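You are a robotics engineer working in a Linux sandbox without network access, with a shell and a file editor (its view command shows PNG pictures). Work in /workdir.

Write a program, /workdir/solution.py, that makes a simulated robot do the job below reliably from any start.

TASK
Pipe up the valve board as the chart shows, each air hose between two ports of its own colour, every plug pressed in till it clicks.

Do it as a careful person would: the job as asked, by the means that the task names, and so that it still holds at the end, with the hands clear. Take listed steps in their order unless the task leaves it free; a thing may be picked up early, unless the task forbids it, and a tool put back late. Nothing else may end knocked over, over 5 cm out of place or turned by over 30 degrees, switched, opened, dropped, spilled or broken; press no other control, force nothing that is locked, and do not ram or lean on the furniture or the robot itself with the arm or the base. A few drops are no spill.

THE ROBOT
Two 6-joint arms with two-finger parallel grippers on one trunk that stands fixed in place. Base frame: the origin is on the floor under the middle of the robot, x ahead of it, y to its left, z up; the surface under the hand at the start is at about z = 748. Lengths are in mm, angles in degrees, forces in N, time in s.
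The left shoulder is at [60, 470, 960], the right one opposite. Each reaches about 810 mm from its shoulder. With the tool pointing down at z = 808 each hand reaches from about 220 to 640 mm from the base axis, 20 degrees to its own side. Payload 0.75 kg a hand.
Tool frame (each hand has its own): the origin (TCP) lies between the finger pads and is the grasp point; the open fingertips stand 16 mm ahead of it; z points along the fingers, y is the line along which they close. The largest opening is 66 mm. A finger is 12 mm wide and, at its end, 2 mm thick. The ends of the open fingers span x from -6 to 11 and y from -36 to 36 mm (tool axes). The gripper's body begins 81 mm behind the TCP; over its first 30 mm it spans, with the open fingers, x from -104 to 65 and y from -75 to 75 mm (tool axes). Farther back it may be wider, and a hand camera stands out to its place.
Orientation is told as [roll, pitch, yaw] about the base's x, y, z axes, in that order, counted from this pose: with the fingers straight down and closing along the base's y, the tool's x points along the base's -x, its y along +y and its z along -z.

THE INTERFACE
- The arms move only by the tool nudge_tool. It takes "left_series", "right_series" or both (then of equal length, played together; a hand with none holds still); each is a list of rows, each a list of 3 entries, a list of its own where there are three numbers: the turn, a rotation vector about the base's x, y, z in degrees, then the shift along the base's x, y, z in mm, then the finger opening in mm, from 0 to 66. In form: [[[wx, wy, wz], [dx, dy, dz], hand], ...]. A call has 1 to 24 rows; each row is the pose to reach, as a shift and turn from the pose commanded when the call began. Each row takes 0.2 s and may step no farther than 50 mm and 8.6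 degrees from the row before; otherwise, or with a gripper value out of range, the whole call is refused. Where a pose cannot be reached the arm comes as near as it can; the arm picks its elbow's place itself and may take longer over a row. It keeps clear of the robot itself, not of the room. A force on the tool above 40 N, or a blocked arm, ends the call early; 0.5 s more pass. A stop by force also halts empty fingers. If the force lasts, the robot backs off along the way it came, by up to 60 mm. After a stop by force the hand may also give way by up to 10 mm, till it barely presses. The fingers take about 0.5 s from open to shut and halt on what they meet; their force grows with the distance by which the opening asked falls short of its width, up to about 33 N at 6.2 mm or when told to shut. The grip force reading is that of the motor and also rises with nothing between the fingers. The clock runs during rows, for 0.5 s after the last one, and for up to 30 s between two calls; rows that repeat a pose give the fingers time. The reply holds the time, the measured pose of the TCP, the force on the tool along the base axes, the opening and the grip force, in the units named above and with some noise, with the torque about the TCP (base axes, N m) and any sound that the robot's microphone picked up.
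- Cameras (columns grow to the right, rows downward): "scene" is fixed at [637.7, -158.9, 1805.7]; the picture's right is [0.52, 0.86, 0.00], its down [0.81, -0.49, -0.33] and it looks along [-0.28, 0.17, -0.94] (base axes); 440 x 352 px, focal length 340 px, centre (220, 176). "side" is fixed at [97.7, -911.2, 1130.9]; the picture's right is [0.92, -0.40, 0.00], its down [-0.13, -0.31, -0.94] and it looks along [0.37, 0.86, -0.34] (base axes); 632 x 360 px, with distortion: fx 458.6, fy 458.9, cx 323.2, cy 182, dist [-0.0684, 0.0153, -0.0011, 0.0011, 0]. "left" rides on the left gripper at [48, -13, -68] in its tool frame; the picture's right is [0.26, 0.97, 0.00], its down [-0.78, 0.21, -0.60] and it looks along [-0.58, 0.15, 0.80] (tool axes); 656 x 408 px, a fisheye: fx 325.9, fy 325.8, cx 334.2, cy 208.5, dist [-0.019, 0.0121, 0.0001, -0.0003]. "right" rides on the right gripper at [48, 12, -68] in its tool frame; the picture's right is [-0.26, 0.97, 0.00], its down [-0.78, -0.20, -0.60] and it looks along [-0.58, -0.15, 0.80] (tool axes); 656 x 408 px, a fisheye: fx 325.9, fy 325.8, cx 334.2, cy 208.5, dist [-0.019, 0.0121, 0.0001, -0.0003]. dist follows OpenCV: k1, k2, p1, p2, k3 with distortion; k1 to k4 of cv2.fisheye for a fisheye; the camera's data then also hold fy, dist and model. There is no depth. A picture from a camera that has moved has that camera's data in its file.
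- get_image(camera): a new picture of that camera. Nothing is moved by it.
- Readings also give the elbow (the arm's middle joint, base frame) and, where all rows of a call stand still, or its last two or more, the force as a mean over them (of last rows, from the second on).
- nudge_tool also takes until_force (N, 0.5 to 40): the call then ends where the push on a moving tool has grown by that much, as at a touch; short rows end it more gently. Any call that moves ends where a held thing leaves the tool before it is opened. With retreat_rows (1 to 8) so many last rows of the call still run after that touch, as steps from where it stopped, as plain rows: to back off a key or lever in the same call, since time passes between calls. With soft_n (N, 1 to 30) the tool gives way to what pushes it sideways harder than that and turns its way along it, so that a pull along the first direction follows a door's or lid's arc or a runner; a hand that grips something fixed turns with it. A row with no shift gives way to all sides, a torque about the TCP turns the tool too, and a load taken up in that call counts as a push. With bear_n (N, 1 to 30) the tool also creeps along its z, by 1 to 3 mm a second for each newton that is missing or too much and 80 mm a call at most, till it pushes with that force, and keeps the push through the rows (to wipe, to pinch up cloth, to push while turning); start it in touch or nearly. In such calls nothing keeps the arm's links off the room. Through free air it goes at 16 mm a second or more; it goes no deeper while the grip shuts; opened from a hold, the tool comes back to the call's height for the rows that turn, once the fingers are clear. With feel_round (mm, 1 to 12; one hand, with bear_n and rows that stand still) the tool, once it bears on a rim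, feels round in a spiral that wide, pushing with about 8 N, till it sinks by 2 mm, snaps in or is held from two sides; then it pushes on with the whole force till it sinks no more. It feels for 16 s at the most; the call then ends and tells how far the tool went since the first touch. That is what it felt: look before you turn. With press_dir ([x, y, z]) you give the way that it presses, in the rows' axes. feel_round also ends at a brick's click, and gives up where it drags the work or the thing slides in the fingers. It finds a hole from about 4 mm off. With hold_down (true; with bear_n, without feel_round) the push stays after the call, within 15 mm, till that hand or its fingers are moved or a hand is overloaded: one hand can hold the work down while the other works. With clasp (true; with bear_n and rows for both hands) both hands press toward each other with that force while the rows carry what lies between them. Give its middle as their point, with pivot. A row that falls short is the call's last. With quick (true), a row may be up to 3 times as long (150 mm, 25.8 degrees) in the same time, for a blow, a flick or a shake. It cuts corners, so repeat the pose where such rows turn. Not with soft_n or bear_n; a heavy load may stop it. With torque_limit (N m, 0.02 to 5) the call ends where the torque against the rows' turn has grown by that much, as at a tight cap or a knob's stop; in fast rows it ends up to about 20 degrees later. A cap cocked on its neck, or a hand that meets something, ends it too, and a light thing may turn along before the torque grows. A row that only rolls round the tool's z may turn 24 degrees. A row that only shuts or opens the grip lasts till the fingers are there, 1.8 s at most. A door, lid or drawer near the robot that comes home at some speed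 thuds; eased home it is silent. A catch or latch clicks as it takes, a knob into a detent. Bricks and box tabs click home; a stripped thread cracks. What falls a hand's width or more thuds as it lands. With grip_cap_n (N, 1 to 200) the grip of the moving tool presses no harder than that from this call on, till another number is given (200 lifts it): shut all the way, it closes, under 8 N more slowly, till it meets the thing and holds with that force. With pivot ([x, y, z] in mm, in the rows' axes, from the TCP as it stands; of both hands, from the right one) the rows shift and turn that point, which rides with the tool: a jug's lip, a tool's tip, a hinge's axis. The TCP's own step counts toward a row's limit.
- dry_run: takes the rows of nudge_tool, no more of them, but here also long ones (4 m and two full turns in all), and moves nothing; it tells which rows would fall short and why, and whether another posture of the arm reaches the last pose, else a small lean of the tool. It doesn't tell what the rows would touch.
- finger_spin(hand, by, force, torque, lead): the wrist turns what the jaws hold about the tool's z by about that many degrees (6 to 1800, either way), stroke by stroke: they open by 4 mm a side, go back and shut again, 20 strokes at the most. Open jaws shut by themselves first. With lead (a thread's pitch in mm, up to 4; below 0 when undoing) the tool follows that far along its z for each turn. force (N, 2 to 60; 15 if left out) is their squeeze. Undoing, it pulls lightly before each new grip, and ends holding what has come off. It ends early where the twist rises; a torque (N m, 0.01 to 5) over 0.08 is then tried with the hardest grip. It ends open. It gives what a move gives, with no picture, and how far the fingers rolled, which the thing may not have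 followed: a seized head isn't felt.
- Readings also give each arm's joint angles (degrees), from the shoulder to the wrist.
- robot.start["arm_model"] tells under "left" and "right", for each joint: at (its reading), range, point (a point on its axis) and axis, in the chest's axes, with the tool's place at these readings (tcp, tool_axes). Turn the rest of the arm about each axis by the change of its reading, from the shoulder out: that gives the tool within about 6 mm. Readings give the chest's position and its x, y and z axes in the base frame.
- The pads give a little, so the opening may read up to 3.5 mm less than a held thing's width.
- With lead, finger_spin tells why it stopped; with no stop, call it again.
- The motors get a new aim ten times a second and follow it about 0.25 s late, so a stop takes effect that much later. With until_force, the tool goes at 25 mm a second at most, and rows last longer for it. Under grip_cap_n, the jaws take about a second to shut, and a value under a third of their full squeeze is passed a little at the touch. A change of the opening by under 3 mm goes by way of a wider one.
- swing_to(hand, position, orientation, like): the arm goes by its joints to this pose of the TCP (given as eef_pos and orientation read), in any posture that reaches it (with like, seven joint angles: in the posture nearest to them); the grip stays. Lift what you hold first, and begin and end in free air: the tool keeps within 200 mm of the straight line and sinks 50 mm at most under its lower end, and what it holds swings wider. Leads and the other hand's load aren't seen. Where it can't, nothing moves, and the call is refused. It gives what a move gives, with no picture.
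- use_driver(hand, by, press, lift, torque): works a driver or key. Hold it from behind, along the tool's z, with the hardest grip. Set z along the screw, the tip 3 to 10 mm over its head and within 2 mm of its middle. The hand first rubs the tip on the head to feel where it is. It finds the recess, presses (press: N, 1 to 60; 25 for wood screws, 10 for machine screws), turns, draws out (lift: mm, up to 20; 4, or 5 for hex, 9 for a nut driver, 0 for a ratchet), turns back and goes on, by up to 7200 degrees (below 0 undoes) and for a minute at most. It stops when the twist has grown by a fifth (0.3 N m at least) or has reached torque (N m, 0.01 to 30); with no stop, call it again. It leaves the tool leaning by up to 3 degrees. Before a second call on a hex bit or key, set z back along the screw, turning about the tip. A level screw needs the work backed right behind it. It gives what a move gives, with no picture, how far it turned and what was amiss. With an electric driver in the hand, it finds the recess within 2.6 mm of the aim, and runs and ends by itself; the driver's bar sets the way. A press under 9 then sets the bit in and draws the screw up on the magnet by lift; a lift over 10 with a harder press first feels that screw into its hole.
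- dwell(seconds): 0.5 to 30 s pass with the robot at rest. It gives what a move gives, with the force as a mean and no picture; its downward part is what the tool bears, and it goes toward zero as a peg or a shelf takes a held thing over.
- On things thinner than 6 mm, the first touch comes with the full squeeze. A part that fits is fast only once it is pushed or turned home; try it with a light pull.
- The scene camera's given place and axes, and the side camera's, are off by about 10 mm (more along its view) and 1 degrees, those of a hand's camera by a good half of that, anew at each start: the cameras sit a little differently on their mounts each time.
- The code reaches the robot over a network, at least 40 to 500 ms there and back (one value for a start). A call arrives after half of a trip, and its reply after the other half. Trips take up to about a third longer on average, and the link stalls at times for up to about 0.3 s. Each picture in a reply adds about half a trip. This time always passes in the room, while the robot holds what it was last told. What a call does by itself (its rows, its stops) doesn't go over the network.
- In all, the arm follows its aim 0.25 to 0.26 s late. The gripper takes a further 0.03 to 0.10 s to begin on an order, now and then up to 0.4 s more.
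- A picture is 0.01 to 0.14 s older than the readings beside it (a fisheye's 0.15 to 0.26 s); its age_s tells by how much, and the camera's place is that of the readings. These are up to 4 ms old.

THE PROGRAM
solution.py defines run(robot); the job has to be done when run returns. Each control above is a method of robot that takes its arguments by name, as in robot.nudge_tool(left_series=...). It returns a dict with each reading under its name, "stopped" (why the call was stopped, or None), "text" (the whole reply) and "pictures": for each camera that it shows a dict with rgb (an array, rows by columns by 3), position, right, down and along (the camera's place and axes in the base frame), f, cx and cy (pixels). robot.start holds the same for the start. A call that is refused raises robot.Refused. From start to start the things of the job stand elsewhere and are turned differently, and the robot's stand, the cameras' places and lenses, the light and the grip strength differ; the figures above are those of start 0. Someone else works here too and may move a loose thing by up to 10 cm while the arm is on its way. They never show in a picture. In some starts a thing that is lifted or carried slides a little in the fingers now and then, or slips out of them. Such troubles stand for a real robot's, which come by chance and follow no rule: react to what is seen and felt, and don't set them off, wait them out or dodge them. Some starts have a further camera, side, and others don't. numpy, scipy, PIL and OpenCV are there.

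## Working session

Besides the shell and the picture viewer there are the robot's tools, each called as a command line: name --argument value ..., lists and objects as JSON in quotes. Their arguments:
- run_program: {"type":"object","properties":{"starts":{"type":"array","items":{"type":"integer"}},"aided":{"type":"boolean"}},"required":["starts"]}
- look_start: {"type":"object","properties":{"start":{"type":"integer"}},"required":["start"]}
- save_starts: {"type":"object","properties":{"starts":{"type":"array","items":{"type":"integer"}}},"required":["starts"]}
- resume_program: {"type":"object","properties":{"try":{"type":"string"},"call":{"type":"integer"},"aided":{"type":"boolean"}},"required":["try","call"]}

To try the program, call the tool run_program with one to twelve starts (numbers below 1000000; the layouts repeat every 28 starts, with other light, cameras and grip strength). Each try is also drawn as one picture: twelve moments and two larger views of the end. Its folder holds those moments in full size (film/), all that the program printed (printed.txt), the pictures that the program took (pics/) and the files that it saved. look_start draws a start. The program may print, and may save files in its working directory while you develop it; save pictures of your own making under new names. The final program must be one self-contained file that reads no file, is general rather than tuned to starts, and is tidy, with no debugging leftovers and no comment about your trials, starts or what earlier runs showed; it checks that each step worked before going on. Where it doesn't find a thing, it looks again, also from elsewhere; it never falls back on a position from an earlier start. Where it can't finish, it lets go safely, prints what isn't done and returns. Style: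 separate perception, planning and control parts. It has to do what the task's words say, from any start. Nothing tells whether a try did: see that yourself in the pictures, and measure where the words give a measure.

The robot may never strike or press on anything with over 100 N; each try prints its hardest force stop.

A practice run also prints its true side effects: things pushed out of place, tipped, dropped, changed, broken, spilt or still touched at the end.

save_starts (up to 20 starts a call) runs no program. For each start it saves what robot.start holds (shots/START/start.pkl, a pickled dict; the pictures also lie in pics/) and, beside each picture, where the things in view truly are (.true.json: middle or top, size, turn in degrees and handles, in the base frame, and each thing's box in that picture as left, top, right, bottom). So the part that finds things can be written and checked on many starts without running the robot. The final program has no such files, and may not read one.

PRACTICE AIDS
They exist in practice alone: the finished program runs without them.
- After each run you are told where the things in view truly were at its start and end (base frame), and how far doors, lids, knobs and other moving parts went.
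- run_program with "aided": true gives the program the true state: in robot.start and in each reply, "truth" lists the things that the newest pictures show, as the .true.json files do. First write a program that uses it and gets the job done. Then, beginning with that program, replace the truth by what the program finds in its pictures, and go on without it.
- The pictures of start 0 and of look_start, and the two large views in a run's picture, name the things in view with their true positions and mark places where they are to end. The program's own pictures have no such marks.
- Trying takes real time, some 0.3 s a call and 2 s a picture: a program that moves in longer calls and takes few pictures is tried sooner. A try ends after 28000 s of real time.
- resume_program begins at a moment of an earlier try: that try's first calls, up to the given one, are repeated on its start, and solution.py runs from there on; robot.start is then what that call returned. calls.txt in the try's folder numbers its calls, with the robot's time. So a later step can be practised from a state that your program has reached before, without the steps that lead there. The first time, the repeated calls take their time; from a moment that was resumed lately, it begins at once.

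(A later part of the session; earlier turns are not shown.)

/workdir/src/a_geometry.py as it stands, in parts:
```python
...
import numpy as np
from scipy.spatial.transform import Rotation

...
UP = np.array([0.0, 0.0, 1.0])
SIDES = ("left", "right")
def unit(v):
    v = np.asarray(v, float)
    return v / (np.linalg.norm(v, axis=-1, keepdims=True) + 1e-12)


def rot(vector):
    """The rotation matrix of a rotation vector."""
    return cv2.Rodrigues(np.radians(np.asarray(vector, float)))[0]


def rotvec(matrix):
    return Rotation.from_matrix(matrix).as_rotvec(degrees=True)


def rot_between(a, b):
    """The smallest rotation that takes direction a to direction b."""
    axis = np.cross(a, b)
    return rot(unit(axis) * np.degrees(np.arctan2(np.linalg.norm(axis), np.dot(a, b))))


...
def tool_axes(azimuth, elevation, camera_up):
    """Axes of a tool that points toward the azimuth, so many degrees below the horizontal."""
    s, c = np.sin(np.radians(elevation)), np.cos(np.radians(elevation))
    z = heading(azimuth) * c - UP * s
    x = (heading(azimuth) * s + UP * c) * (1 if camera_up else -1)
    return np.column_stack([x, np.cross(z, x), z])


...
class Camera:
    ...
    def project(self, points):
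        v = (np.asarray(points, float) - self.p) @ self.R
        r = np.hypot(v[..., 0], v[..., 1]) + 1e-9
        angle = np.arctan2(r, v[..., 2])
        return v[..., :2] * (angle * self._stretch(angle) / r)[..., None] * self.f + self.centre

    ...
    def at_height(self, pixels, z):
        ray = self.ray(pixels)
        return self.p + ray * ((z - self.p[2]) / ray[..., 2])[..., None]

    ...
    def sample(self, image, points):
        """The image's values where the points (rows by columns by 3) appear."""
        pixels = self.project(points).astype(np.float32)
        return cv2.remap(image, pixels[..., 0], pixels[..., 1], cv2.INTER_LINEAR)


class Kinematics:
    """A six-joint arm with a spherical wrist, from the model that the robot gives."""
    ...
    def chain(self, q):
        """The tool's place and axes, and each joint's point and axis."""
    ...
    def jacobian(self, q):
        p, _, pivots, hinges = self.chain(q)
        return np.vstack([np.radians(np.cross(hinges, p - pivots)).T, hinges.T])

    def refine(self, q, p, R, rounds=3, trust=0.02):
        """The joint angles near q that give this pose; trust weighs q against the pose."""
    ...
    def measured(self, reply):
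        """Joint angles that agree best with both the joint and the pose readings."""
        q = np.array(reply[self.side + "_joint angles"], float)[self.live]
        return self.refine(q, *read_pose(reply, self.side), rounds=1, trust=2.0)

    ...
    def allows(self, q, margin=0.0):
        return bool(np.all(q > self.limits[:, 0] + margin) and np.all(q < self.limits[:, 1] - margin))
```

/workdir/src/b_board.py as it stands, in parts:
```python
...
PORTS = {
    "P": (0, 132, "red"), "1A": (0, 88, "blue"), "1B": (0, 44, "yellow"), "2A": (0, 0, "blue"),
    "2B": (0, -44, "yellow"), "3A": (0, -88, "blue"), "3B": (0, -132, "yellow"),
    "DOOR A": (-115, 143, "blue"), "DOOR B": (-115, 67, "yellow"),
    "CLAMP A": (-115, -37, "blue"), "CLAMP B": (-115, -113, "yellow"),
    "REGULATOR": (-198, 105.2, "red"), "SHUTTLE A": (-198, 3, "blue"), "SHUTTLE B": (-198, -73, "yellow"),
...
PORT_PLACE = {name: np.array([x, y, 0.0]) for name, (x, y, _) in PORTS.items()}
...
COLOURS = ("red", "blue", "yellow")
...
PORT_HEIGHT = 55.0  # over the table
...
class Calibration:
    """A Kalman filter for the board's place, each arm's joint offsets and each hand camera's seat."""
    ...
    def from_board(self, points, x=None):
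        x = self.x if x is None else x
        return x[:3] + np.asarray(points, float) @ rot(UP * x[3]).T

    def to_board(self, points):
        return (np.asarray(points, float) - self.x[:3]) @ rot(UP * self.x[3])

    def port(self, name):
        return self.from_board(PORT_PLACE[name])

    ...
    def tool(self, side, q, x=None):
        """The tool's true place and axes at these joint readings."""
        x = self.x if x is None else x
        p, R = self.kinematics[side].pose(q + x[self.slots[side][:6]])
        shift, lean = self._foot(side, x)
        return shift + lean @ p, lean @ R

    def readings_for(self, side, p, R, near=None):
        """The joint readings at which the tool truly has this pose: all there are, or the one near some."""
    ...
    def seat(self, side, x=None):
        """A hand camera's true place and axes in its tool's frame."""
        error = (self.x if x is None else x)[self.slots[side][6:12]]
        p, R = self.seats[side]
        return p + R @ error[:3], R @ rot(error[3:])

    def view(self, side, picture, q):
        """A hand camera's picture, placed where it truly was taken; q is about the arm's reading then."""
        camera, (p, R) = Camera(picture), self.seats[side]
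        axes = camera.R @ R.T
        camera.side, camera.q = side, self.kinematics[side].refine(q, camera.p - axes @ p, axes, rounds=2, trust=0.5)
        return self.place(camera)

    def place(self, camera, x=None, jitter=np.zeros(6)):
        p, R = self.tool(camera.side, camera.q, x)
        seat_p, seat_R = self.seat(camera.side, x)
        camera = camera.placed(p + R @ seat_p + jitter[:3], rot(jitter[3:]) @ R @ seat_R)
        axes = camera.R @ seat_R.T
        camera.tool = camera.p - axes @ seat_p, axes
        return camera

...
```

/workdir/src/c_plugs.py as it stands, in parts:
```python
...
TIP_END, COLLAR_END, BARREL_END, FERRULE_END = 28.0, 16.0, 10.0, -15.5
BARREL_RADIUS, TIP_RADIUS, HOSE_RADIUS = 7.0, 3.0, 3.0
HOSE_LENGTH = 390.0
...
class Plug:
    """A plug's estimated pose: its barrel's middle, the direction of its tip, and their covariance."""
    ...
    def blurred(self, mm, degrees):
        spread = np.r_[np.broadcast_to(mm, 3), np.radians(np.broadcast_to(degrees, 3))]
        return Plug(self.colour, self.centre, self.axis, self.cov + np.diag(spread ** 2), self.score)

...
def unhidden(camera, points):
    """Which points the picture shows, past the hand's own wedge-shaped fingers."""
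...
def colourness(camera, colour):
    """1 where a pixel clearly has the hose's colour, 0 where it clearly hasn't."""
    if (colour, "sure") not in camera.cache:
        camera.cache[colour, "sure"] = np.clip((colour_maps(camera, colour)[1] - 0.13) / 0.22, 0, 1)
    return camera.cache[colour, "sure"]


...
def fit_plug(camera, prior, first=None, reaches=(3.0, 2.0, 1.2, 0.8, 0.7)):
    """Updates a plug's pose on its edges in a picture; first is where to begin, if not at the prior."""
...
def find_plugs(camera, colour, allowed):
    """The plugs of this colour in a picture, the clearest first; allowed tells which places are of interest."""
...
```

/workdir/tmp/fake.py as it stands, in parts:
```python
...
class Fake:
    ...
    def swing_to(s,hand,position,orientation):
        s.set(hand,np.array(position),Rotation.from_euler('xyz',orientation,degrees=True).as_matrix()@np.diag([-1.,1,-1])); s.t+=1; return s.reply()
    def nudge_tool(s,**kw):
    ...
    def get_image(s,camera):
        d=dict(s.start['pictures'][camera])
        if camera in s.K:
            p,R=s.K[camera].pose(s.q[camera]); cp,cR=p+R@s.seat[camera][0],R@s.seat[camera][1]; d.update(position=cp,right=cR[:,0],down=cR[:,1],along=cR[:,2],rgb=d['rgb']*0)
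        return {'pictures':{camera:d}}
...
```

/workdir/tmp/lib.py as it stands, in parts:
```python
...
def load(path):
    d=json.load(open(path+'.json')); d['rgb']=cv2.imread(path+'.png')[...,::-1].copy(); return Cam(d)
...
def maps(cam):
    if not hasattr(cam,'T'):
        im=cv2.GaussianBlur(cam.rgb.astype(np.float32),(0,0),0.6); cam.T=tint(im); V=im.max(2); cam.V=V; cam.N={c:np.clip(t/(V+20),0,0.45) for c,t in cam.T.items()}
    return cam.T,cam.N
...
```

View /workdir/tmp/a.png

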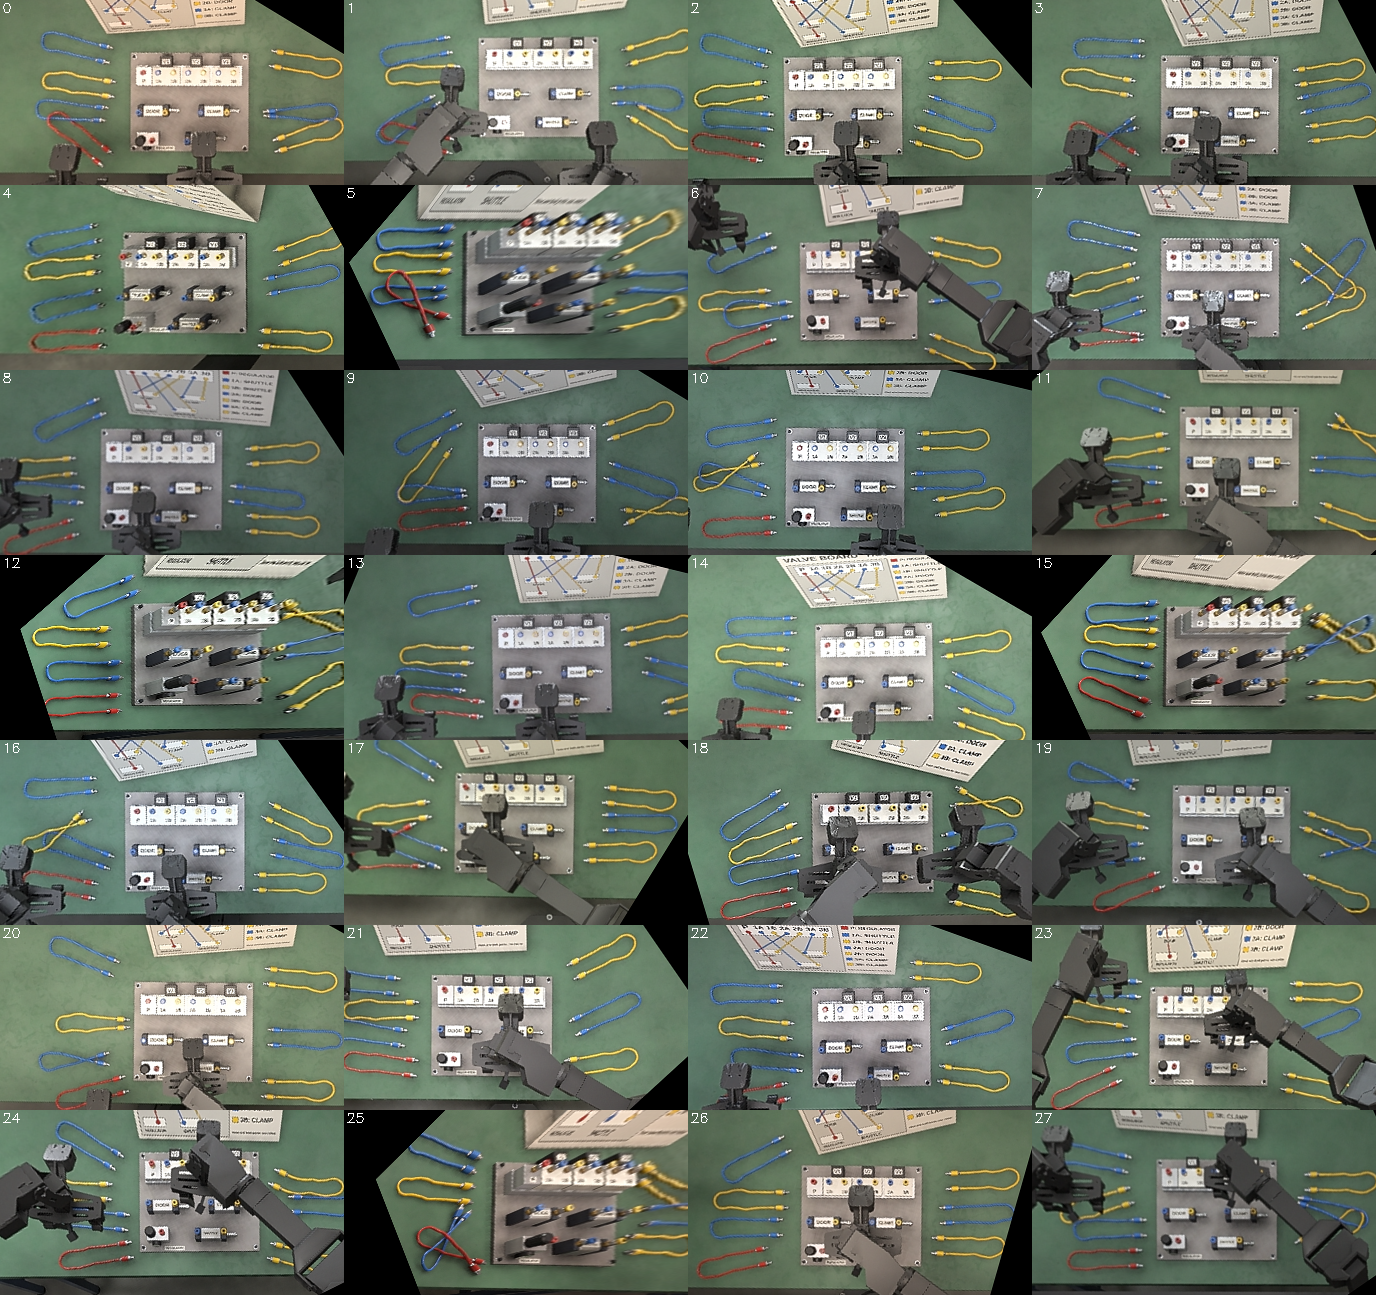

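```bash
cd /workdir && cat >> src/c_plugs.py <<'EOF'


def side_by_side(plugs, reach=12.0):
    """The plugs, without the poorer sightings of one and the same."""
    plugs = sorted(plugs, key=lambda plug: -plug.score)
    return [plug for i, plug in enumerate(plugs) if all(np.linalg.norm(other.centre - plug.centre) > reach for other in plugs[:i])]


def lying_plugs(cameras, table_z, allowed):
    """The plugs that lie on the table or on other hoses, from some views."""
    found = []
    for camera, colour in itertools.product(cameras, COLOURS):
        def low(points):
            rays = unit(points - camera.p)
            return (np.abs(points[:, 2] - table_z - 10) < 45) & allowed(camera.p + rays * (table_z + 8 - camera.p[2]) / rays[:, 2:])

        for plug in find_plugs(camera, colour, low):
            level = Plug(colour, camera.at_height(camera.project(plug.centre), table_z + 8), plug.axis * [1, 1, 0])
            found.append(fit_plug(camera, level.blurred((6, 6, 3), (15, 15, 6))))
    return side_by_side([plug for plug in found if plug.score > 0.25])


def table_maps(cameras, grid):
    """For each hose colour, where it lies on the table; each spot is taken from the nearest view that shows it."""
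    nearness = np.array([unhidden(camera, grid) / np.linalg.norm(grid - camera.p, axis=-1) for camera in cameras])
    best = np.argmax(nearness, axis=0)
    return {colour: (np.choose(best, [camera.sample(colourness(camera, colour), grid) for camera in cameras]) > 0.45)
            & (nearness.max(axis=0) > 0) for colour in COLOURS}


def judge_plugs(plugs, maps, corner):
    """Notes for each lying plug the room beside it, and whether its hose runs uncovered to another plug."""
    def at(image, plug, along, across):
        s, t = np.meshgrid(along, across, indexing="ij")
        cells = plug.centre[:2] - corner + s[..., None] * plug.axis[:2] + t[..., None] * unit(np.cross(UP, plug.axis))[:2]
        cells = np.clip(np.round(cells).astype(int), 0, np.array(image.shape) - 1)
        return image[cells[..., 0], cells[..., 1]]

    labels = {colour: cv2.connectedComponents(cv2.morphologyEx(seen.astype(np.uint8), cv2.MORPH_CLOSE, np.ones((3, 3))))[1]
              for colour, seen in maps.items()}
    pieces = [(plug.colour, np.bincount(at(labels[plug.colour], plug, np.arange(-24, -17), np.arange(-3, 4)).ravel(),
                                        minlength=2)[1:].argmax()) for plug in plugs]
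    taken = np.any(list(maps.values()), axis=0)
    for plug, piece in zip(plugs, pieces):
        offsets = np.arange(9.5, 24)
        blocked = sum(at(taken, plug, np.arange(-12, 11), sign * offsets).sum(axis=0) > 2 for sign in (1, -1))
        plug.room = offsets[np.argmax(blocked > 0)] - BARREL_RADIUS if blocked.any() else 17.0
        plug.uncovered = pieces.count(piece) > 1
EOF
cat > src/d_plan.py <<'EOF'


# ======================================================================================
# Planning
# ======================================================================================

# What stands on the board, in its axes: x from, x to, y from, y to, top.
BOARD_BOXES = np.array([
    (-250, 45, -185, 185, -47), (-42, 14, -155, 155, -19), (14, 42, -135, 90, -20),
    (-131, -99, 55, 155, -19), (-121, -109, 18, 55, -28), (-131, -99, -125, -25, -19), (-121, -109, -162, -125, -28),
    (-214, -182, -85, 15, -19), (-204, -192, -122, -85, -28), (-230, -180, 88, 152, -17), (-212, -184, 119, 148, 13),
] + [(x - 8, x + 8, y - 8, y + 8, 0) for x, y, _ in PORTS.values()], float)
SEATED_DEPTH = TIP_END - COLLAR_END
PLUG_STAND = COLLAR_END - FERRULE_END  # how far a seated plug stands over its port
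GRIP_POINT = np.array([1.5, 0.0, 11.2])  # where a barrel's middle is to lie between the fingers
SLANT = 55.0  # between the fingers and a held plug
FINGER_SPHERES = 28
OUTWARD = {"left": 1, "right": -1}


def hand_spheres(side, width):
    """The gripper as spheres in the tool's frame: x, y, z and radius; the fingers' come first."""
    spheres = []
    for sign, z in itertools.product((1, -1), (14.5, 8, 0, -10, -22, -38, -55)):
        radius = 1 + 0.165 * (16 - z)
        spheres += [(x, sign * (width / 2 + radius), z, radius)
                    for x in (-2 - 0.1 * (16 - z) + radius, 8 + 0.235 * (16 - z) - radius)]
    spheres += [(0, sign * (width / 2 + 12), -70, 20) for sign in (1, -1)]
    spheres += [(x, y, -94, 16) for x in (-16, 16) for y in (-58, -30, 0, 30, 58)]
    spheres += [(0, 0, z, 36) for z in (-125, -160, -195)]
    lens = -14 * OUTWARD[side]
    spheres += [(54, lens, -76, 16), (35, lens, -92, 10), (-80, 0, -100, 27), (-50, 0, -118, 18)]
    return np.array(spheres, float)


def box_distance(points, boxes):
    """Each point's distance from the nearest of the boxes, which stand on the table."""
    x, y, z = points.T[:, :, None]
    gaps = np.stack([np.maximum(boxes[:, 0] - x, x - boxes[:, 1]), np.maximum(boxes[:, 2] - y, y - boxes[:, 3]),
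                     z - boxes[:, 4]])
    return (np.linalg.norm(np.maximum(gaps, 0), axis=0) + np.minimum(gaps.max(axis=0), 0)).min(axis=1)


def arch(link):
    """Points along the hose that stands between two ports, in the board's axes."""
    a, b = (PORT_PLACE[port] + PLUG_STAND * UP for port in link)
    angle = np.linspace(0, np.pi, 27)[:, None]
    for height in np.arange(60, 200, 4.0):
        points = a + (b - a) * (1 - np.cos(angle)) / 2 + height * np.sin(angle) * UP
        if np.linalg.norm(np.diff(points, axis=0), axis=1).sum() > HOSE_LENGTH:
            break
    return points


class Room:
    """What the arms have to keep clear of."""

    def __init__(self, calibration):
        self.calibration = calibration
        self.seated = set()
        self.arches = {}
        self.arms = {}

    def spheres(self, side, q, width):
        """An arm as spheres in the base frame, with the plug that it holds."""
        p, R = self.calibration.tool(side, q)
        hand, held = hand_spheres(side, width), self.arms[side].held
        if held is not None:
            hand = np.vstack([np.r_[held.tip - TIP_RADIUS * held.axis, TIP_RADIUS], hand])
        _, _, elbow, _, wrist, _ = self.calibration.kinematics[side].chain(q)[2]
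        forearm = np.c_[np.linspace(wrist, elbow, 6)[1:], np.full(5, 38.0)]
        return np.vstack([np.c_[p + hand[:, :3] @ R.T, hand[:, 3]], forearm])

    def gaps(self, spheres):
        """Each sphere's distance from the table, the board with its seated plugs, and the chart."""
        points = self.calibration.to_board(spheres[:, :3])
        plugs = [(x - 7, x + 7, y - 7, y + 7, PLUG_STAND) for x, y, _ in map(PORTS.get, self.seated)]
        height = points[:, 2] + PORT_HEIGHT
        chart = np.max([75 + 0.3 * height - points[:, 0], np.abs(points[:, 1]) - 290, height - 300], axis=0)
        return np.min([box_distance(points, np.vstack([BOARD_BOXES] + plugs)), height, chart], axis=0) - spheres[:, 3]

    def hose_points(self):
        return self.calibration.from_board(np.vstack(list(self.arches.values()) + [[0, 0, -1e3]]))

    def hose_gap(self, spheres):
        return (np.linalg.norm(spheres[:, None, :3] - self.hose_points(), axis=-1).min(axis=1) - spheres[:, 3]).min()

    def crowding(self, spheres):
        """How much standing hose a hand pushes aside that comes down to this place."""
        offsets = self.hose_points()[:, None] - spheres[:, :3]
        offsets[..., 2] = np.minimum(offsets[..., 2], 0)
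        depth = (spheres[:, 3] + 10 - np.linalg.norm(offsets, axis=-1)).max(axis=1)
        return np.clip(depth / 15, 0, 1).sum()

    def clearance(self, postures, hoses=False):
        """The least room that the arms have in these postures; an arm without one stays where it is."""
        spheres = {side: self.spheres(side, postures.get(side, arm.q), arm.width) for side, arm in self.arms.items()}
        gaps = [self.gaps(spheres[side]).min() for side in postures]
        if hoses:
            gaps += [self.hose_gap(spheres[side]) for side in postures]
        return min(gaps + [apart(*spheres.values()) - 10])


def apart(a, b):
    return (np.linalg.norm(a[:, None, :3] - b[:, :3], axis=-1) - a[:, 3:] - b[:, 3]).min()


def joint_line(q0, q1, step=6.0):
    return list(np.linspace(q0, q1, int(np.abs(q1 - q0).max() / step) + 2)[1:])


def wrist_cost(q):
    """How awkward a posture is: near the wrist's singularity, or stretched, the arm is hard to steer."""
    return max(0, 30 - q[4]) ** 2 / 25 + max(0, abs(q[3]) - 100) / 6 + max(0, 25 - q[2]) / 2


def posture(calibration, side, p, R):
    """The joint readings for a pose, with the wrist bent the usual way; None if there are none."""
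    return next((q for q in calibration.readings_for(side, p, R) if q[4] > 14), None)


def raised(calibration, side, q, height):
    """A posture like this one with the tool so much higher, and nearer to the shoulder if need be."""
    p, R = calibration.tool(side, q)
    back = unit(calibration.kinematics[side].pivots[1] - p)
    for lean in (0, 0.3, 0.6):
        found = posture(calibration, side, p + height * (UP + lean * back), R)
        if found is not None and np.abs(found - q).max() < 70:
            return found
    return q + np.array([0, -height / 9, 0, 0, 0, 0])


def plan_route(room, goals, margin=25.0, tether=np.inf):
    """Waypoints (arms by joints) that take the arms to their goals clear of the room; None if there are none.

    The tether is how far apart the two tools may get on the way."""
    sides, calibration = list(goals), room.calibration
    q0, q1 = np.array([room.arms[side].q for side in sides]), np.array(list(goals.values()))

    def lifted(q, height):
        return np.array([raised(calibration, side, joints, height) for side, joints in zip(sides, q)]) if height else q

    def routes():
        for up, down in sorted(itertools.product((0, 60, 130, 220), repeat=2), key=sum):
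            a, b = lifted(q0, up), lifted(q1, down)
            yield [a, b, q1]
            if len(sides) == 2:
                for share in ([[0.7], [0.1]], [[0.1], [0.7]]):
                    yield [a, a + (b - a) * share, b, q1]

    def span(q):
        postures = dict(zip(sides, q))
        left, right = (calibration.tool(side, postures.get(side, arm.q))[0] for side, arm in room.arms.items())
        return np.linalg.norm(left - right)

    for hoses in (True, False):
        first, last = (room.clearance(dict(zip(sides, q)), hoses) for q in (q0, q1))
        for route in routes():
            path = [q for a, b in zip([q0] + route, route) for q in joint_line(a, b)]
            if all(room.clearance(dict(zip(sides, q)), hoses)
                   > min(margin, first - 2 + 0.3 * np.abs(q - q0).max(), last - 2 + 0.3 * np.abs(q - q1).max())
                   and (tether == np.inf or span(q) < tether) for q in path):
                return route
    return None


def grasp_axes(axis, approach, slant):
    """The tool's axes for a thing along this axis that lies at a slant to the fingers."""
    s, c = np.sin(np.radians(slant)), np.cos(np.radians(slant))
    x, z = s * axis - c * approach, c * axis + s * approach
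    return np.column_stack([x, np.cross(z, x), z])


def square_to(axis, direction):
    return unit(direction - (direction @ axis) * axis)


def plan_grasps(room, side, centre, axis, width, slants=(SLANT,), standoff=50.0):
    """Ways to grip a barrel or a piece of hose, the best first: cost, approach direction and slant."""
    calibration, grasps = room.calibration, []
    other = next(arm for name, arm in room.arms.items() if name != side)
    others = room.spheres(other.side, other.q, other.width)
    downward = square_to(axis, np.array([0.01, 0, -1]))
    for slant, roll in itertools.product(slants, range(-180, 180, 15)):
        approach = rot(axis * roll) @ downward
        R = grasp_axes(axis, approach, slant)
        near, far = (posture(calibration, side, centre - R @ GRIP_POINT - back * approach, R) for back in (0, standoff))
        if near is None or far is None or np.abs(near - far).max() > 45:
            continue
        spheres = room.spheres(side, near, width)
        gaps = np.minimum(room.gaps(spheres), room.gaps(room.spheres(side, far, width)))
        tips, body, between = gaps[:FINGER_SPHERES].min(), gaps[FINGER_SPHERES:].min(), apart(spheres, others)
        if tips > -3 and body > 3 and between > 12:
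            cost = wrist_cost(near) + wrist_cost(far) / 2 + room.crowding(spheres) + abs(slant - slants[0]) / 4
            cost += max(0, 1 - tips) + max(0, 12 - body) / 3 + max(0, 40 - between) / 6
            cost += 8 * abs(R[2, 1]) + np.abs(far - room.arms[side].q).max() / 60
            grasps.append((cost, approach, slant))
    return sorted(grasps, key=lambda grasp: grasp[0])


def upright(held, azimuth):
    """The tool's axes that stand a held plug on its tip, the fingers pointing toward the azimuth."""
    R = tool_axes(azimuth, 90 - np.degrees(np.arctan2(held.axis[0], held.axis[2])), camera_up=False)
    return rot_between(R @ held.axis, -UP) @ R


USUAL_HOLD = Plug(None, GRIP_POINT, [np.sin(np.radians(SLANT)), 0, np.cos(np.radians(SLANT))])


def plan_insertions(room, side, port, held=USUAL_HOLD):
    """The azimuths from which a hand can seat a plug in a port, the best first, with their costs."""
    calibration, found = room.calibration, []
    for azimuth in range(-140, 141, 10):
        R = upright(held, azimuth)
        seated, above = (posture(calibration, side, calibration.port(port) + height * UP - R @ held.tip, R)
                         for height in (-SEATED_DEPTH, 60))
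        if seated is None or above is None or np.abs(seated - above).max() > 45:
            continue
        spheres = room.spheres(side, seated, 24)[int(room.arms[side].held is not None):]
        gaps = room.gaps(spheres)
        tips, body = gaps[:FINGER_SPHERES].min(), gaps[FINGER_SPHERES:].min()
        if tips > 0 and body > 2:
            cost = wrist_cost(seated) + room.crowding(spheres) + max(0, 4 - tips) + max(0, 12 - body) / 2
            found.append((cost, azimuth))
    return sorted(found)


def viewing_posture(calibration, side, target, R, distance):
    """The joint readings at which a hand's camera sees a point just beyond its fingertips; None if out of reach."""
    spot = calibration.seat(side)[0] * [1, 0.5, 1] + distance * unit([-0.4, 0, 0.92])
    return posture(calibration, side, target - R @ spot, R)
EOF
cat > src/e_control.py <<'EOF'


# ======================================================================================
# Control: the arms
# ======================================================================================

class Trouble(Exception):
    """A step didn't work."""


class Arm:
    """Moves one arm to true poses, making up for its calibration and for its joints' friction and sag."""

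    COMPLIANCE = np.array([0.5, 0.23, 0.25, 0.8, 0.42, 0.8])  # degrees for each N m

    def __init__(self, robot, side, room):
        self.robot, self.side, self.room, self.calibration = robot, side, room, room.calibration
        self.kinematics = self.calibration.kinematics[side]
        self.width = 66.0
        self.held = None  # the plug that it holds or that hangs just below its fingers, in the tool's frame
        self.by_hose = False
        self.heard = ""
        self.read(robot.start)
        self.command = self.q.copy()
        room.arms[side] = self

    def read(self, reply):
        self.reply = reply
        self.q = self.kinematics.measured(reply)

    @property
    def pose(self):
        return self.calibration.tool(self.side, self.q)

    @property
    def opening(self):
        return self.reply[self.side + "_width"]

    @property
    def other(self):
        return next(arm for arm in self.room.arms.values() if arm is not self)

    def posture(self, p, R):
        return posture(self.calibration, self.side, p, R)

    def wake(self):
        """Makes the commanded pose a known one."""
        p, R = self.kinematics.pose(self.q)
        orientation = Rotation.from_matrix(R @ np.diag([-1.0, 1.0, -1.0])).as_euler("xyz", degrees=True)
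        self.command = self.kinematics.refine(self.q, p + 15 * UP, R)
        self.read(self.robot.swing_to(hand=self.side, position=(p + 15 * UP).tolist(), orientation=orientation.tolist()))

    def _lag_band(self, q):
        """By how much each joint's command leads its reading when it turns backward, and when forward."""
        p, R, pivots, hinges = self.kinematics.chain(q)
        loads = ((1, (pivots[1] + pivots[2]) / 2, 9.8), (2, (pivots[2] + pivots[4]) / 2, 7.8), (5, p - 110 * R[:, 2], 8.8))
        torque = np.zeros(6)
        for last, centre, weight in loads:
            torque[:last + 1] += np.sum(hinges * np.cross(centre - pivots, -UP * weight), axis=1)[:last + 1] / 1000
        low = np.array([0, -0.32, -0.2, -0.8, -0.4, 0]) * torque - [0.12, 0, 0.02, 0.2, 0.22, 0.2]
        high = np.array([0, -0.033, -0.08, -0.8, -0.4, 0]) * torque + [0.12, 0, 0.37, 0.2, 0.16, 0.2]
        return np.minimum(low, high), np.maximum(low, high)

    def commands(self, path):
        """The commands that make the joints follow this path."""
        q, lag, commands = self.q, self.command - self.q, []
        for goal in path:
            low, high = self._lag_band(goal)
            share, lag = np.clip((goal - q) / 0.12, -1, 1), np.clip(lag, low, high)
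            lag = lag + np.abs(share) * (np.where(share > 0, high, low) - lag)
            q = goal
            commands.append(q + lag)
        return commands

    def pushing(self, p, R, force, point):
        """The command under which the tool, held at a pose, pushes with this force at a point of its frame."""
        q = self.calibration.readings_for(self.side, p, R, self.q)
        jacobian, (low, high) = self.kinematics.jacobian(q), self._lag_band(q)
        torque = (np.degrees(jacobian[:3]).T @ force + jacobian[3:].T @ np.cross(R @ point, force)) / 1000
        return q + (low + high) / 2 + (high - low) / 2 * np.clip(torque / 0.3, -1, 1) + self.COMPLIANCE * torque

    def straight(self, p, R=None, step=12.0):
        """The joint path that takes the tool straight to a true pose, so many mm to the row."""
        p0, R0 = self.pose
        turn = np.zeros(3) if R is None else rotvec(R @ R0.T)
        count = int(max(np.linalg.norm(p - p0) / step, np.linalg.norm(turn) / 5)) + 1
        path = [self.q]
        for share in np.arange(1, count + 1) / count:
            path.append(self.calibration.readings_for(self.side, p0 + share * (p - p0), rot(share * turn) @ R0, path[-1]))
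            if not self.kinematics.allows(path[-1], 1) or np.abs(path[-1] - path[-2]).max() > 25:
                raise Trouble(f"the {self.side} arm can't go straight there")
        return path[1:]

    def send(self, commands, width=None, hold=0):
        self.width = self.width if width is None else float(width)
        play({self: commands}, hold)

    def line(self, p, R=None, width=None, step=12.0, hold=0):
        self.send(self.commands(self.straight(p, R, step)), width, hold)

    def travel(self, q, width=None, **options):
        self.width = self.width if width is None else float(width)
        travel({self: q}, **options)

    def grip(self, width, rows=3):
        self.send([self.command] * rows, width)

    def look(self):
        """A picture from this hand's camera, at rest."""
        camera = self.calibration.view(self.side, self.robot.get_image(camera=self.side)["pictures"][self.side], self.q)
        camera.width = self.opening
        return camera


def row_count(arms, q0, q1):
    """How many rows of full length it takes the arms from one set of joint angles to the next."""
    counts = [np.abs(q1 - q0).max() / 12]
    for arm, a, b in zip(arms, q0, q1):
        (p0, R0), (p1, R1) = arm.kinematics.pose(a), arm.kinematics.pose(b)
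        counts += [np.linalg.norm(p1 - p0) / 44, np.linalg.norm(rotvec(R1 @ R0.T)) / 7.8]
    return max(counts)


def play(commands, hold=0):
    """Plays the arms' joint commands as rows; raises Trouble if the robot stops or a hand loses its hold."""
    arms = list(commands)
    rows = [np.array([arm.command for arm in arms])]
    for row in np.stack(list(commands.values()), axis=1):
        rows += list(np.linspace(rows[-1], row, int(row_count(arms, rows[-1], row)) + 2)[1:])
    rows = np.array(rows[1:] + rows[-1:] * hold)
    everyone = list(arms[0].room.arms.values())
    for arm in arms:
        arm.heard = ""
    for chunk in np.array_split(rows, -(-len(rows) // 24)):
        series = {}
        for arm, path in zip(arms, np.swapaxes(chunk, 0, 1)):
            p0, R0 = arm.kinematics.pose(arm.command)
            series[arm.side + "_series"] = [[rotvec(R @ R0.T).tolist(), (p - p0).tolist(), arm.width]
                                            for p, R in map(arm.kinematics.pose, path)]
            arm.command = path[-1]
        reply = arms[0].robot.nudge_tool(**series)
        halted = reply["stopped"] or "commanded pose is now" in reply["text"]
        for arm in everyone:
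            arm.read(reply)
            arm.heard += " ".join(line for line in reply["text"].splitlines() if line.startswith("heard"))
            if halted and arm in arms:
                arm.command = arm.q.copy()
        lost = [arm for arm in everyone if arm.held is not None and arm.opening < (2 if arm.by_hose else 8)]
        for arm in lost:
            arm.held = None
        if lost or halted:
            raise Trouble(f"the {lost[0].side} hand lost its hold" if lost else reply["stopped"] or "a move fell short")


def travel(goals, speed=0.85, hold=0, **limits):
    """Takes arms to postures together, by a planned route and gently at both ends."""
    arms = list(goals)
    if any(q is None for q in goals.values()):
        raise Trouble("a pose is out of reach")
    route = plan_route(arms[0].room, {arm.side: q for arm, q in goals.items()}, **limits)
    if route is None:
        raise Trouble("there is no clear way")
    corners = [np.array([arm.q for arm in arms])] + route
    fine = np.array(corners[:1] + [q for a, b in zip(corners, corners[1:]) for q in joint_line(a, b, 4.0)])
    along = np.r_[0, np.cumsum([row_count(arms, a, b) + 1e-6 for a, b in zip(fine, fine[1:])])]
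    pace = np.ones(int(along[-1] / speed + 1.3) + (along[-1] > 1.5 * speed))
    pace[[0, -1]] = 0.4
    path = interp1d(along / along[-1], fine, axis=0)(np.minimum(np.cumsum(pace) / pace.sum(), 1))
    play({arm: arm.commands(path[:, k]) for k, arm in enumerate(arms)}, hold)
EOF
sed -i 's/^from scipy.spatial.transform import Rotation/from scipy.interpolate import interp1d\nfrom scipy.spatial.transform import Rotation/' src/a_geometry.py
python3 - <<'EOF'
exec(open('/workdir/tmp/dv.py').read())
S=pickle.load(open('/workdir/shots/0/start.pkl','rb')); K={s:Kinematics(S,s) for s in SIDES}; C=Calibration(S,K)
# reach checks for presenting / hand-over poses
h=USUAL_HOLD
for z in(1200,1280,1350):
  for x,y in((400,280),(420,100),(450,0),(420,-60)):
    o=[]
    for az in range(-110,31,20):
        R=upright(h,az); q=posture(C,'left',np.array([x,y,z])-R@h.centre,R); o.append('%d:%s'%(az,'--' if q is None else '%.0f'%wrist_cost(q)))
    print('A',x,y,z,*o)
for z in(960,1040):
  for x,y in((400,200),(420,100),(450,0),(350,0)):
    o=[]
    for az in range(-10,141,20):
        R=upright(h,az); q=posture(C,'right',np.array([x,y,z])-R@h.centre,R); o.append('%d:%s'%(az,'--' if q is None else '%.0f'%wrist_cost(q)))
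    print('B',x,y,z,*o)
for x in(300,500,700):
  for y in(150,330):
    for az in(-130,-90,-50):
        print('lift',x,y,az,[ (lambda q:'--' if q is None else q[3:].round().astype(int).tolist())(posture(C,'left',np.array([x,y,z]),tool_axes(az,55,True))) for z in(746,1000,1150)])
EOF
```

```text
A 400 280 1200 -110:0 -90:0 -70:0 -50:0 -30:0 -10:0 10:0 30:0
A 420 100 1200 -110:0 -90:0 -70:0 -50:0 -30:0 -10:0 10:0 30:--
A 450 0 1200 -110:-- -90:-- -70:0 -50:0 -30:0 -10:-- 10:-- 30:--
A 420 -60 1200 -110:-- -90:-- -70:0 -50:0 -30:-- -10:-- 10:-- 30:--
A 400 280 1280 -110:0 -90:0 -70:0 -50:0 -30:0 -10:0 10:0 30:0
A 420 100 1280 -110:-- -90:2 -70:0 -50:0 -30:0 -10:0 10:-- 30:--
A 450 0 1280 -110:-- -90:-- -70:-- -50:-- -30:-- -10:-- 10:-- 30:--
A 420 -60 1280 -110:-- -90:-- -70:-- -50:-- -30:-- -10:-- 10:-- 30:--
A 400 280 1350 -110:-- -90:-- -70:0 -50:0 -30:0 -10:0 10:0 30:--
A 420 100 1350 -110:-- -90:-- -70:-- -50:-- -30:-- -10:-- 10:-- 30:--
A 450 0 1350 -110:-- -90:-- -70:-- -50:-- -30:-- -10:-- 10:-- 30:--
A 420 -60 1350 -110:-- -90:-- -70:-- -50:-- -30:-- -10:-- 10:-- 30:--
B 400 200 960 -10:-- 10:-- 30:-- 50:0 70:0 90:-- 110:-- 130:--
B 420 100 960 -10:-- 10:0 30:0 50:4 70:2 90:0 110:0 130:--
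B 450 0 960 -10:0 10:0 30:1 50:-- 70:1 90:0 110:0 130:--
B 350 0 960 -10:0 10:0 30:0 50:-- 70:9 90:0 110:0 130:0
B 400 200 1040 -10:-- 10:-- 30:-- 50:-- 70:-- 90:-- 110:-- 130:--
B 420 100 1040 -10:-- 10:-- 30:0 50:0 70:0 90:0 110:-- 130:--
B 450 0 1040 -10:0 10:0 30:0 50:2 70:0 90:0 110:0 130:--
B 350 0 1040 -10:0 10:0 30:0 50:3 70:2 90:0 110:0 130:0
lift 300 150 -130 [[51, 48, 46], [36, 79, 78], [36, 102, 94]]
lift 300 150 -90 [[95, 26, 40], [34, 51, 113], [27, 76, 129]]
lift 300 150 -50 ['--', '--', '--']
lift 300 330 -130 [[40, 50, 25], [30, 90, 54], [33, 115, 69]]
lift 300 330 -90 [[80, 35, 19], [37, 71, 83], [35, 95, 101]]
lift 300 330 -50 [[148, 35, -1], [25, 47, 135], [19, 74, 147]]
lift 500 150 -130 [[35, 77, 62], [36, 108, 84], '--']
lift 500 150 -90 [[50, 43, 79], [34, 70, 107], [32, 100, 126]]
lift 500 150 -50 ['--', [14, 44, 155], [10, 73, 162]]
lift 500 330 -130 [[29, 76, 43], [30, 107, 60], '--']
lift 500 330 -90 [[49, 50, 57], [36, 78, 85], [36, 102, 103]]
lift 500 330 -50 [[85, 23, 59], [30, 49, 123], [23, 75, 137]]
lift 700 150 -130 ['--', '--', '--']
lift 700 150 -90 ['--', '--', '--']
lift 700 150 -50 ['--', '--', '--']
lift 700 330 -130 ['--', '--', '--']
lift 700 330 -90 ['--', '--', '--']
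lift 700 330 -50 [[35, 44, 114], [24, 79, 136], '--']
```

```bash
cd /workdir && ls -la . src tmp runs 2>/dev/null | head -120 && wc -l src/*.py
```

```text
.:
total 92
drwxr-xr-x  9 agent agent  4096 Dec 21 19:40 .
drwxr-xr-x 22 root  root   4096 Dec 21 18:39 ..
drwxr-xr-x  2 agent agent  4096 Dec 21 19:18 dev
drwxr-xr-x  2 agent agent  4096 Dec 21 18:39 pics
drwxr-xr-x 21 agent agent  4096 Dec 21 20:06 runs
drwxr-xr-x 30 agent agent  4096 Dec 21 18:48 shots
-rw-r--r--  1 agent agent 55816 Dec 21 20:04 solution.py
drwxr-xr-x  2 agent agent  4096 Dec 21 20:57 src
drwxr-xr-x  3 agent agent  4096 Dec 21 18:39 start0
drwxr-xr-x  2 agent agent  4096 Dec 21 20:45 tmp

runs:
total 84
drwxr-xr-x 21 agent agent 4096 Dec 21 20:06 .
drwxr-xr-x  9 agent agent 4096 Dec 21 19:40 ..
drwxr-xr-x  4 agent agent 4096 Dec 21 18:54 003_start0
drwxr-xr-x  4 agent agent 4096 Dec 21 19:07 004_start0
drwxr-xr-x  4 agent agent 4096 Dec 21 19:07 004_start17
drwxr-xr-x  4 agent agent 4096 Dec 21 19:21 005_start0
drwxr-xr-x  4 agent agent 4096 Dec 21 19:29 006_start0
drwxr-xr-x  4 agent agent 4096 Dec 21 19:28 006_start12
drwxr-xr-x  4 agent agent 4096 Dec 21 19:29 006_start14
drwxr-xr-x  4 agent agent 4096 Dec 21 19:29 006_start22
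drwxr-xr-x  4 agent agent 4096 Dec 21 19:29 006_start23
drwxr-xr-x  4 agent agent 4096 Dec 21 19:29 006_start3
drwxr-xr-x  4 agent agent 4096 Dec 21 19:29 006_start5
drwxr-xr-x  4 agent agent 4096 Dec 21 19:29 006_start8
drwxr-xr-x  4 agent agent 4096 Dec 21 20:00 007_start0
drwxr-xr-x  4 agent agent 4096 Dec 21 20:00 007_start10
drwxr-xr-x  4 agent agent 4096 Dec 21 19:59 007_start13
drwxr-xr-x  4 agent agent 4096 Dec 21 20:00 007_start2
drwxr-xr-x  4 agent agent 4096 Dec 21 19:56 007_start20
drwxr-xr-x  4 agent agent 4096 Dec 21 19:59 007_start5
drwxr-xr-x  4 agent agent 4096 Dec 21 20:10 008_start2

src:
total 92
drwxr-xr-x 2 agent agent  4096 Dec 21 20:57 .
drwxr-xr-x 9 agent agent  4096 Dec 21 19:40 ..
-rw-r--r-- 1 agent agent  9079 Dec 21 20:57 a_geometry.py
-rw-r--r-- 1 agent agent 17000 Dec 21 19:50 b_board.py
-rw-r--r-- 1 agent agent 13901 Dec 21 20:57 c_plugs.py
-rw-r--r-- 1 agent agent 11542 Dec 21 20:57 d_plan.py
-rw-r--r-- 1 agent agent  8089 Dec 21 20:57 e_control.py
-rw-r--r-- 1 agent agent  1147 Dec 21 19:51 x_dev.py
-rw-r--r-- 1 agent agent  4210 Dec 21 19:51 x_exp1.py
-rw-r--r-- 1 agent agent  1856 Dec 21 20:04 x_exp2.py

tmp:
total 167164
drwxr-xr-x 2 agent agent      4096 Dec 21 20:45 .
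drwxr-xr-x 9 agent agent      4096 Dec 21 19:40 ..
-rw-r--r-- 1 agent agent   2937679 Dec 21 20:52 a.png
-rw-r--r-- 1 agent agent   5067631 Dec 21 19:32 an6.pkl
-rw-r--r-- 1 agent agent       834 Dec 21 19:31 an6.py
-rw-r--r-- 1 agent agent     21788 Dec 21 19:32 an6.txt
-rw-r--r-- 1 agent agent      1945 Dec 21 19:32 an6b.py
-rw-r--r-- 1 agent agent      1075 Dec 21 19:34 an6c.py
-rw-r--r-- 1 agent agent    342583 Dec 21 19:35 an6d.pkl
-rw-r--r-- 1 agent agent      1521 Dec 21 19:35 an6d.py
-rw-r--r-- 1 agent agent      2151 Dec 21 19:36 an6e.pkl
-rw-r--r-- 1 agent agent      2483 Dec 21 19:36 an6e.py
-rw-r--r-- 1 agent agent   1109586 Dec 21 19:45 an6f.pkl
-rw-r--r-- 1 agent agent      1510 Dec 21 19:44 an6f.py
-rw-r--r-- 1 agent agent      2026 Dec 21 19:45 an6g.py
-rw-r--r-- 1 agent agent      1537 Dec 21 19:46 an6h.py
-rw-r--r-- 1 agent agent      1334 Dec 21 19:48 an6i.py
-rw-r--r-- 1 agent agent       722 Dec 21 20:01 an7.py
-rw-r--r-- 1 agent agent   2597659 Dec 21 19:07 b.png
-rw-r--r-- 1 agent agent      1398 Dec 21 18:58 ba0.pkl
-rw-r--r-- 1 agent agent      3725 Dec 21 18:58 ba0.py
-rw-r--r-- 1 agent agent  45045836 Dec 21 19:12 ba1.pkl
-rw-r--r-- 1 agent agent      2501 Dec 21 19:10 ba1.py
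-rw-r--r-- 1 agent agent      1315 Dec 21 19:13 ba2.py
-rw-r--r-- 1 agent agent      1024 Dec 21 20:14 boards.npy
-rw-r--r-- 1 agent agent     46077 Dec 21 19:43 cal6.pkl
-rw-r--r-- 1 agent agent      1869 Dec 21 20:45 dv.py
-rw-r--r-- 1 agent agent      1205 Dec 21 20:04 embed7.py
-rw-r--r-- 1 agent agent      1808 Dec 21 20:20 ev1.py
-rw-r--r-- 1 agent agent      1848 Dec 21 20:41 ev2.py
-rw-r--r-- 1 agent agent       868 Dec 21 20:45 ev3.py
-rw-r--r-- 1 agent agent      2606 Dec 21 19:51 fake.py
-rw-r--r-- 1 agent agent     14182 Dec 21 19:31 lib.py
-rw-r--r-- 1 agent agent      1344 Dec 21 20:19 mkviews.py
-rw-r--r-- 1 agent agent       673 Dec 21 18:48 mont.py
-rw-r--r-- 1 agent agent      3726 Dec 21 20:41 near.pkl
-rw-r--r-- 1 agent agent      1175 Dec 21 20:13 reach.py
-rw-r--r-- 1 agent agent      1669 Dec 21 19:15 t1.py
-rw-r--r-- 1 agent agent       511 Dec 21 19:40 t2.py
-rw-r--r-- 1 agent agent      1123 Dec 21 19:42 t3.py
-rw-r--r-- 1 agent agent      1353 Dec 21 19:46 t4.py
-rw-r--r-- 1 agent agent       912 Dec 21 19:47 t5.py
-rw-r--r-- 1 agent agent       473 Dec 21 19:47 t6.py
-rw-r--r-- 1 agent agent 113829466 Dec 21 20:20 views.pkl
  213 src/a_geometry.py
  325 src/b_board.py
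  246 src/c_plugs.py
  231 src/d_plan.py
  169 src/e_control.py
   23 src/x_dev.py
   67 src/x_exp1.py
   30 src/x_exp2.py
 1304 total
```

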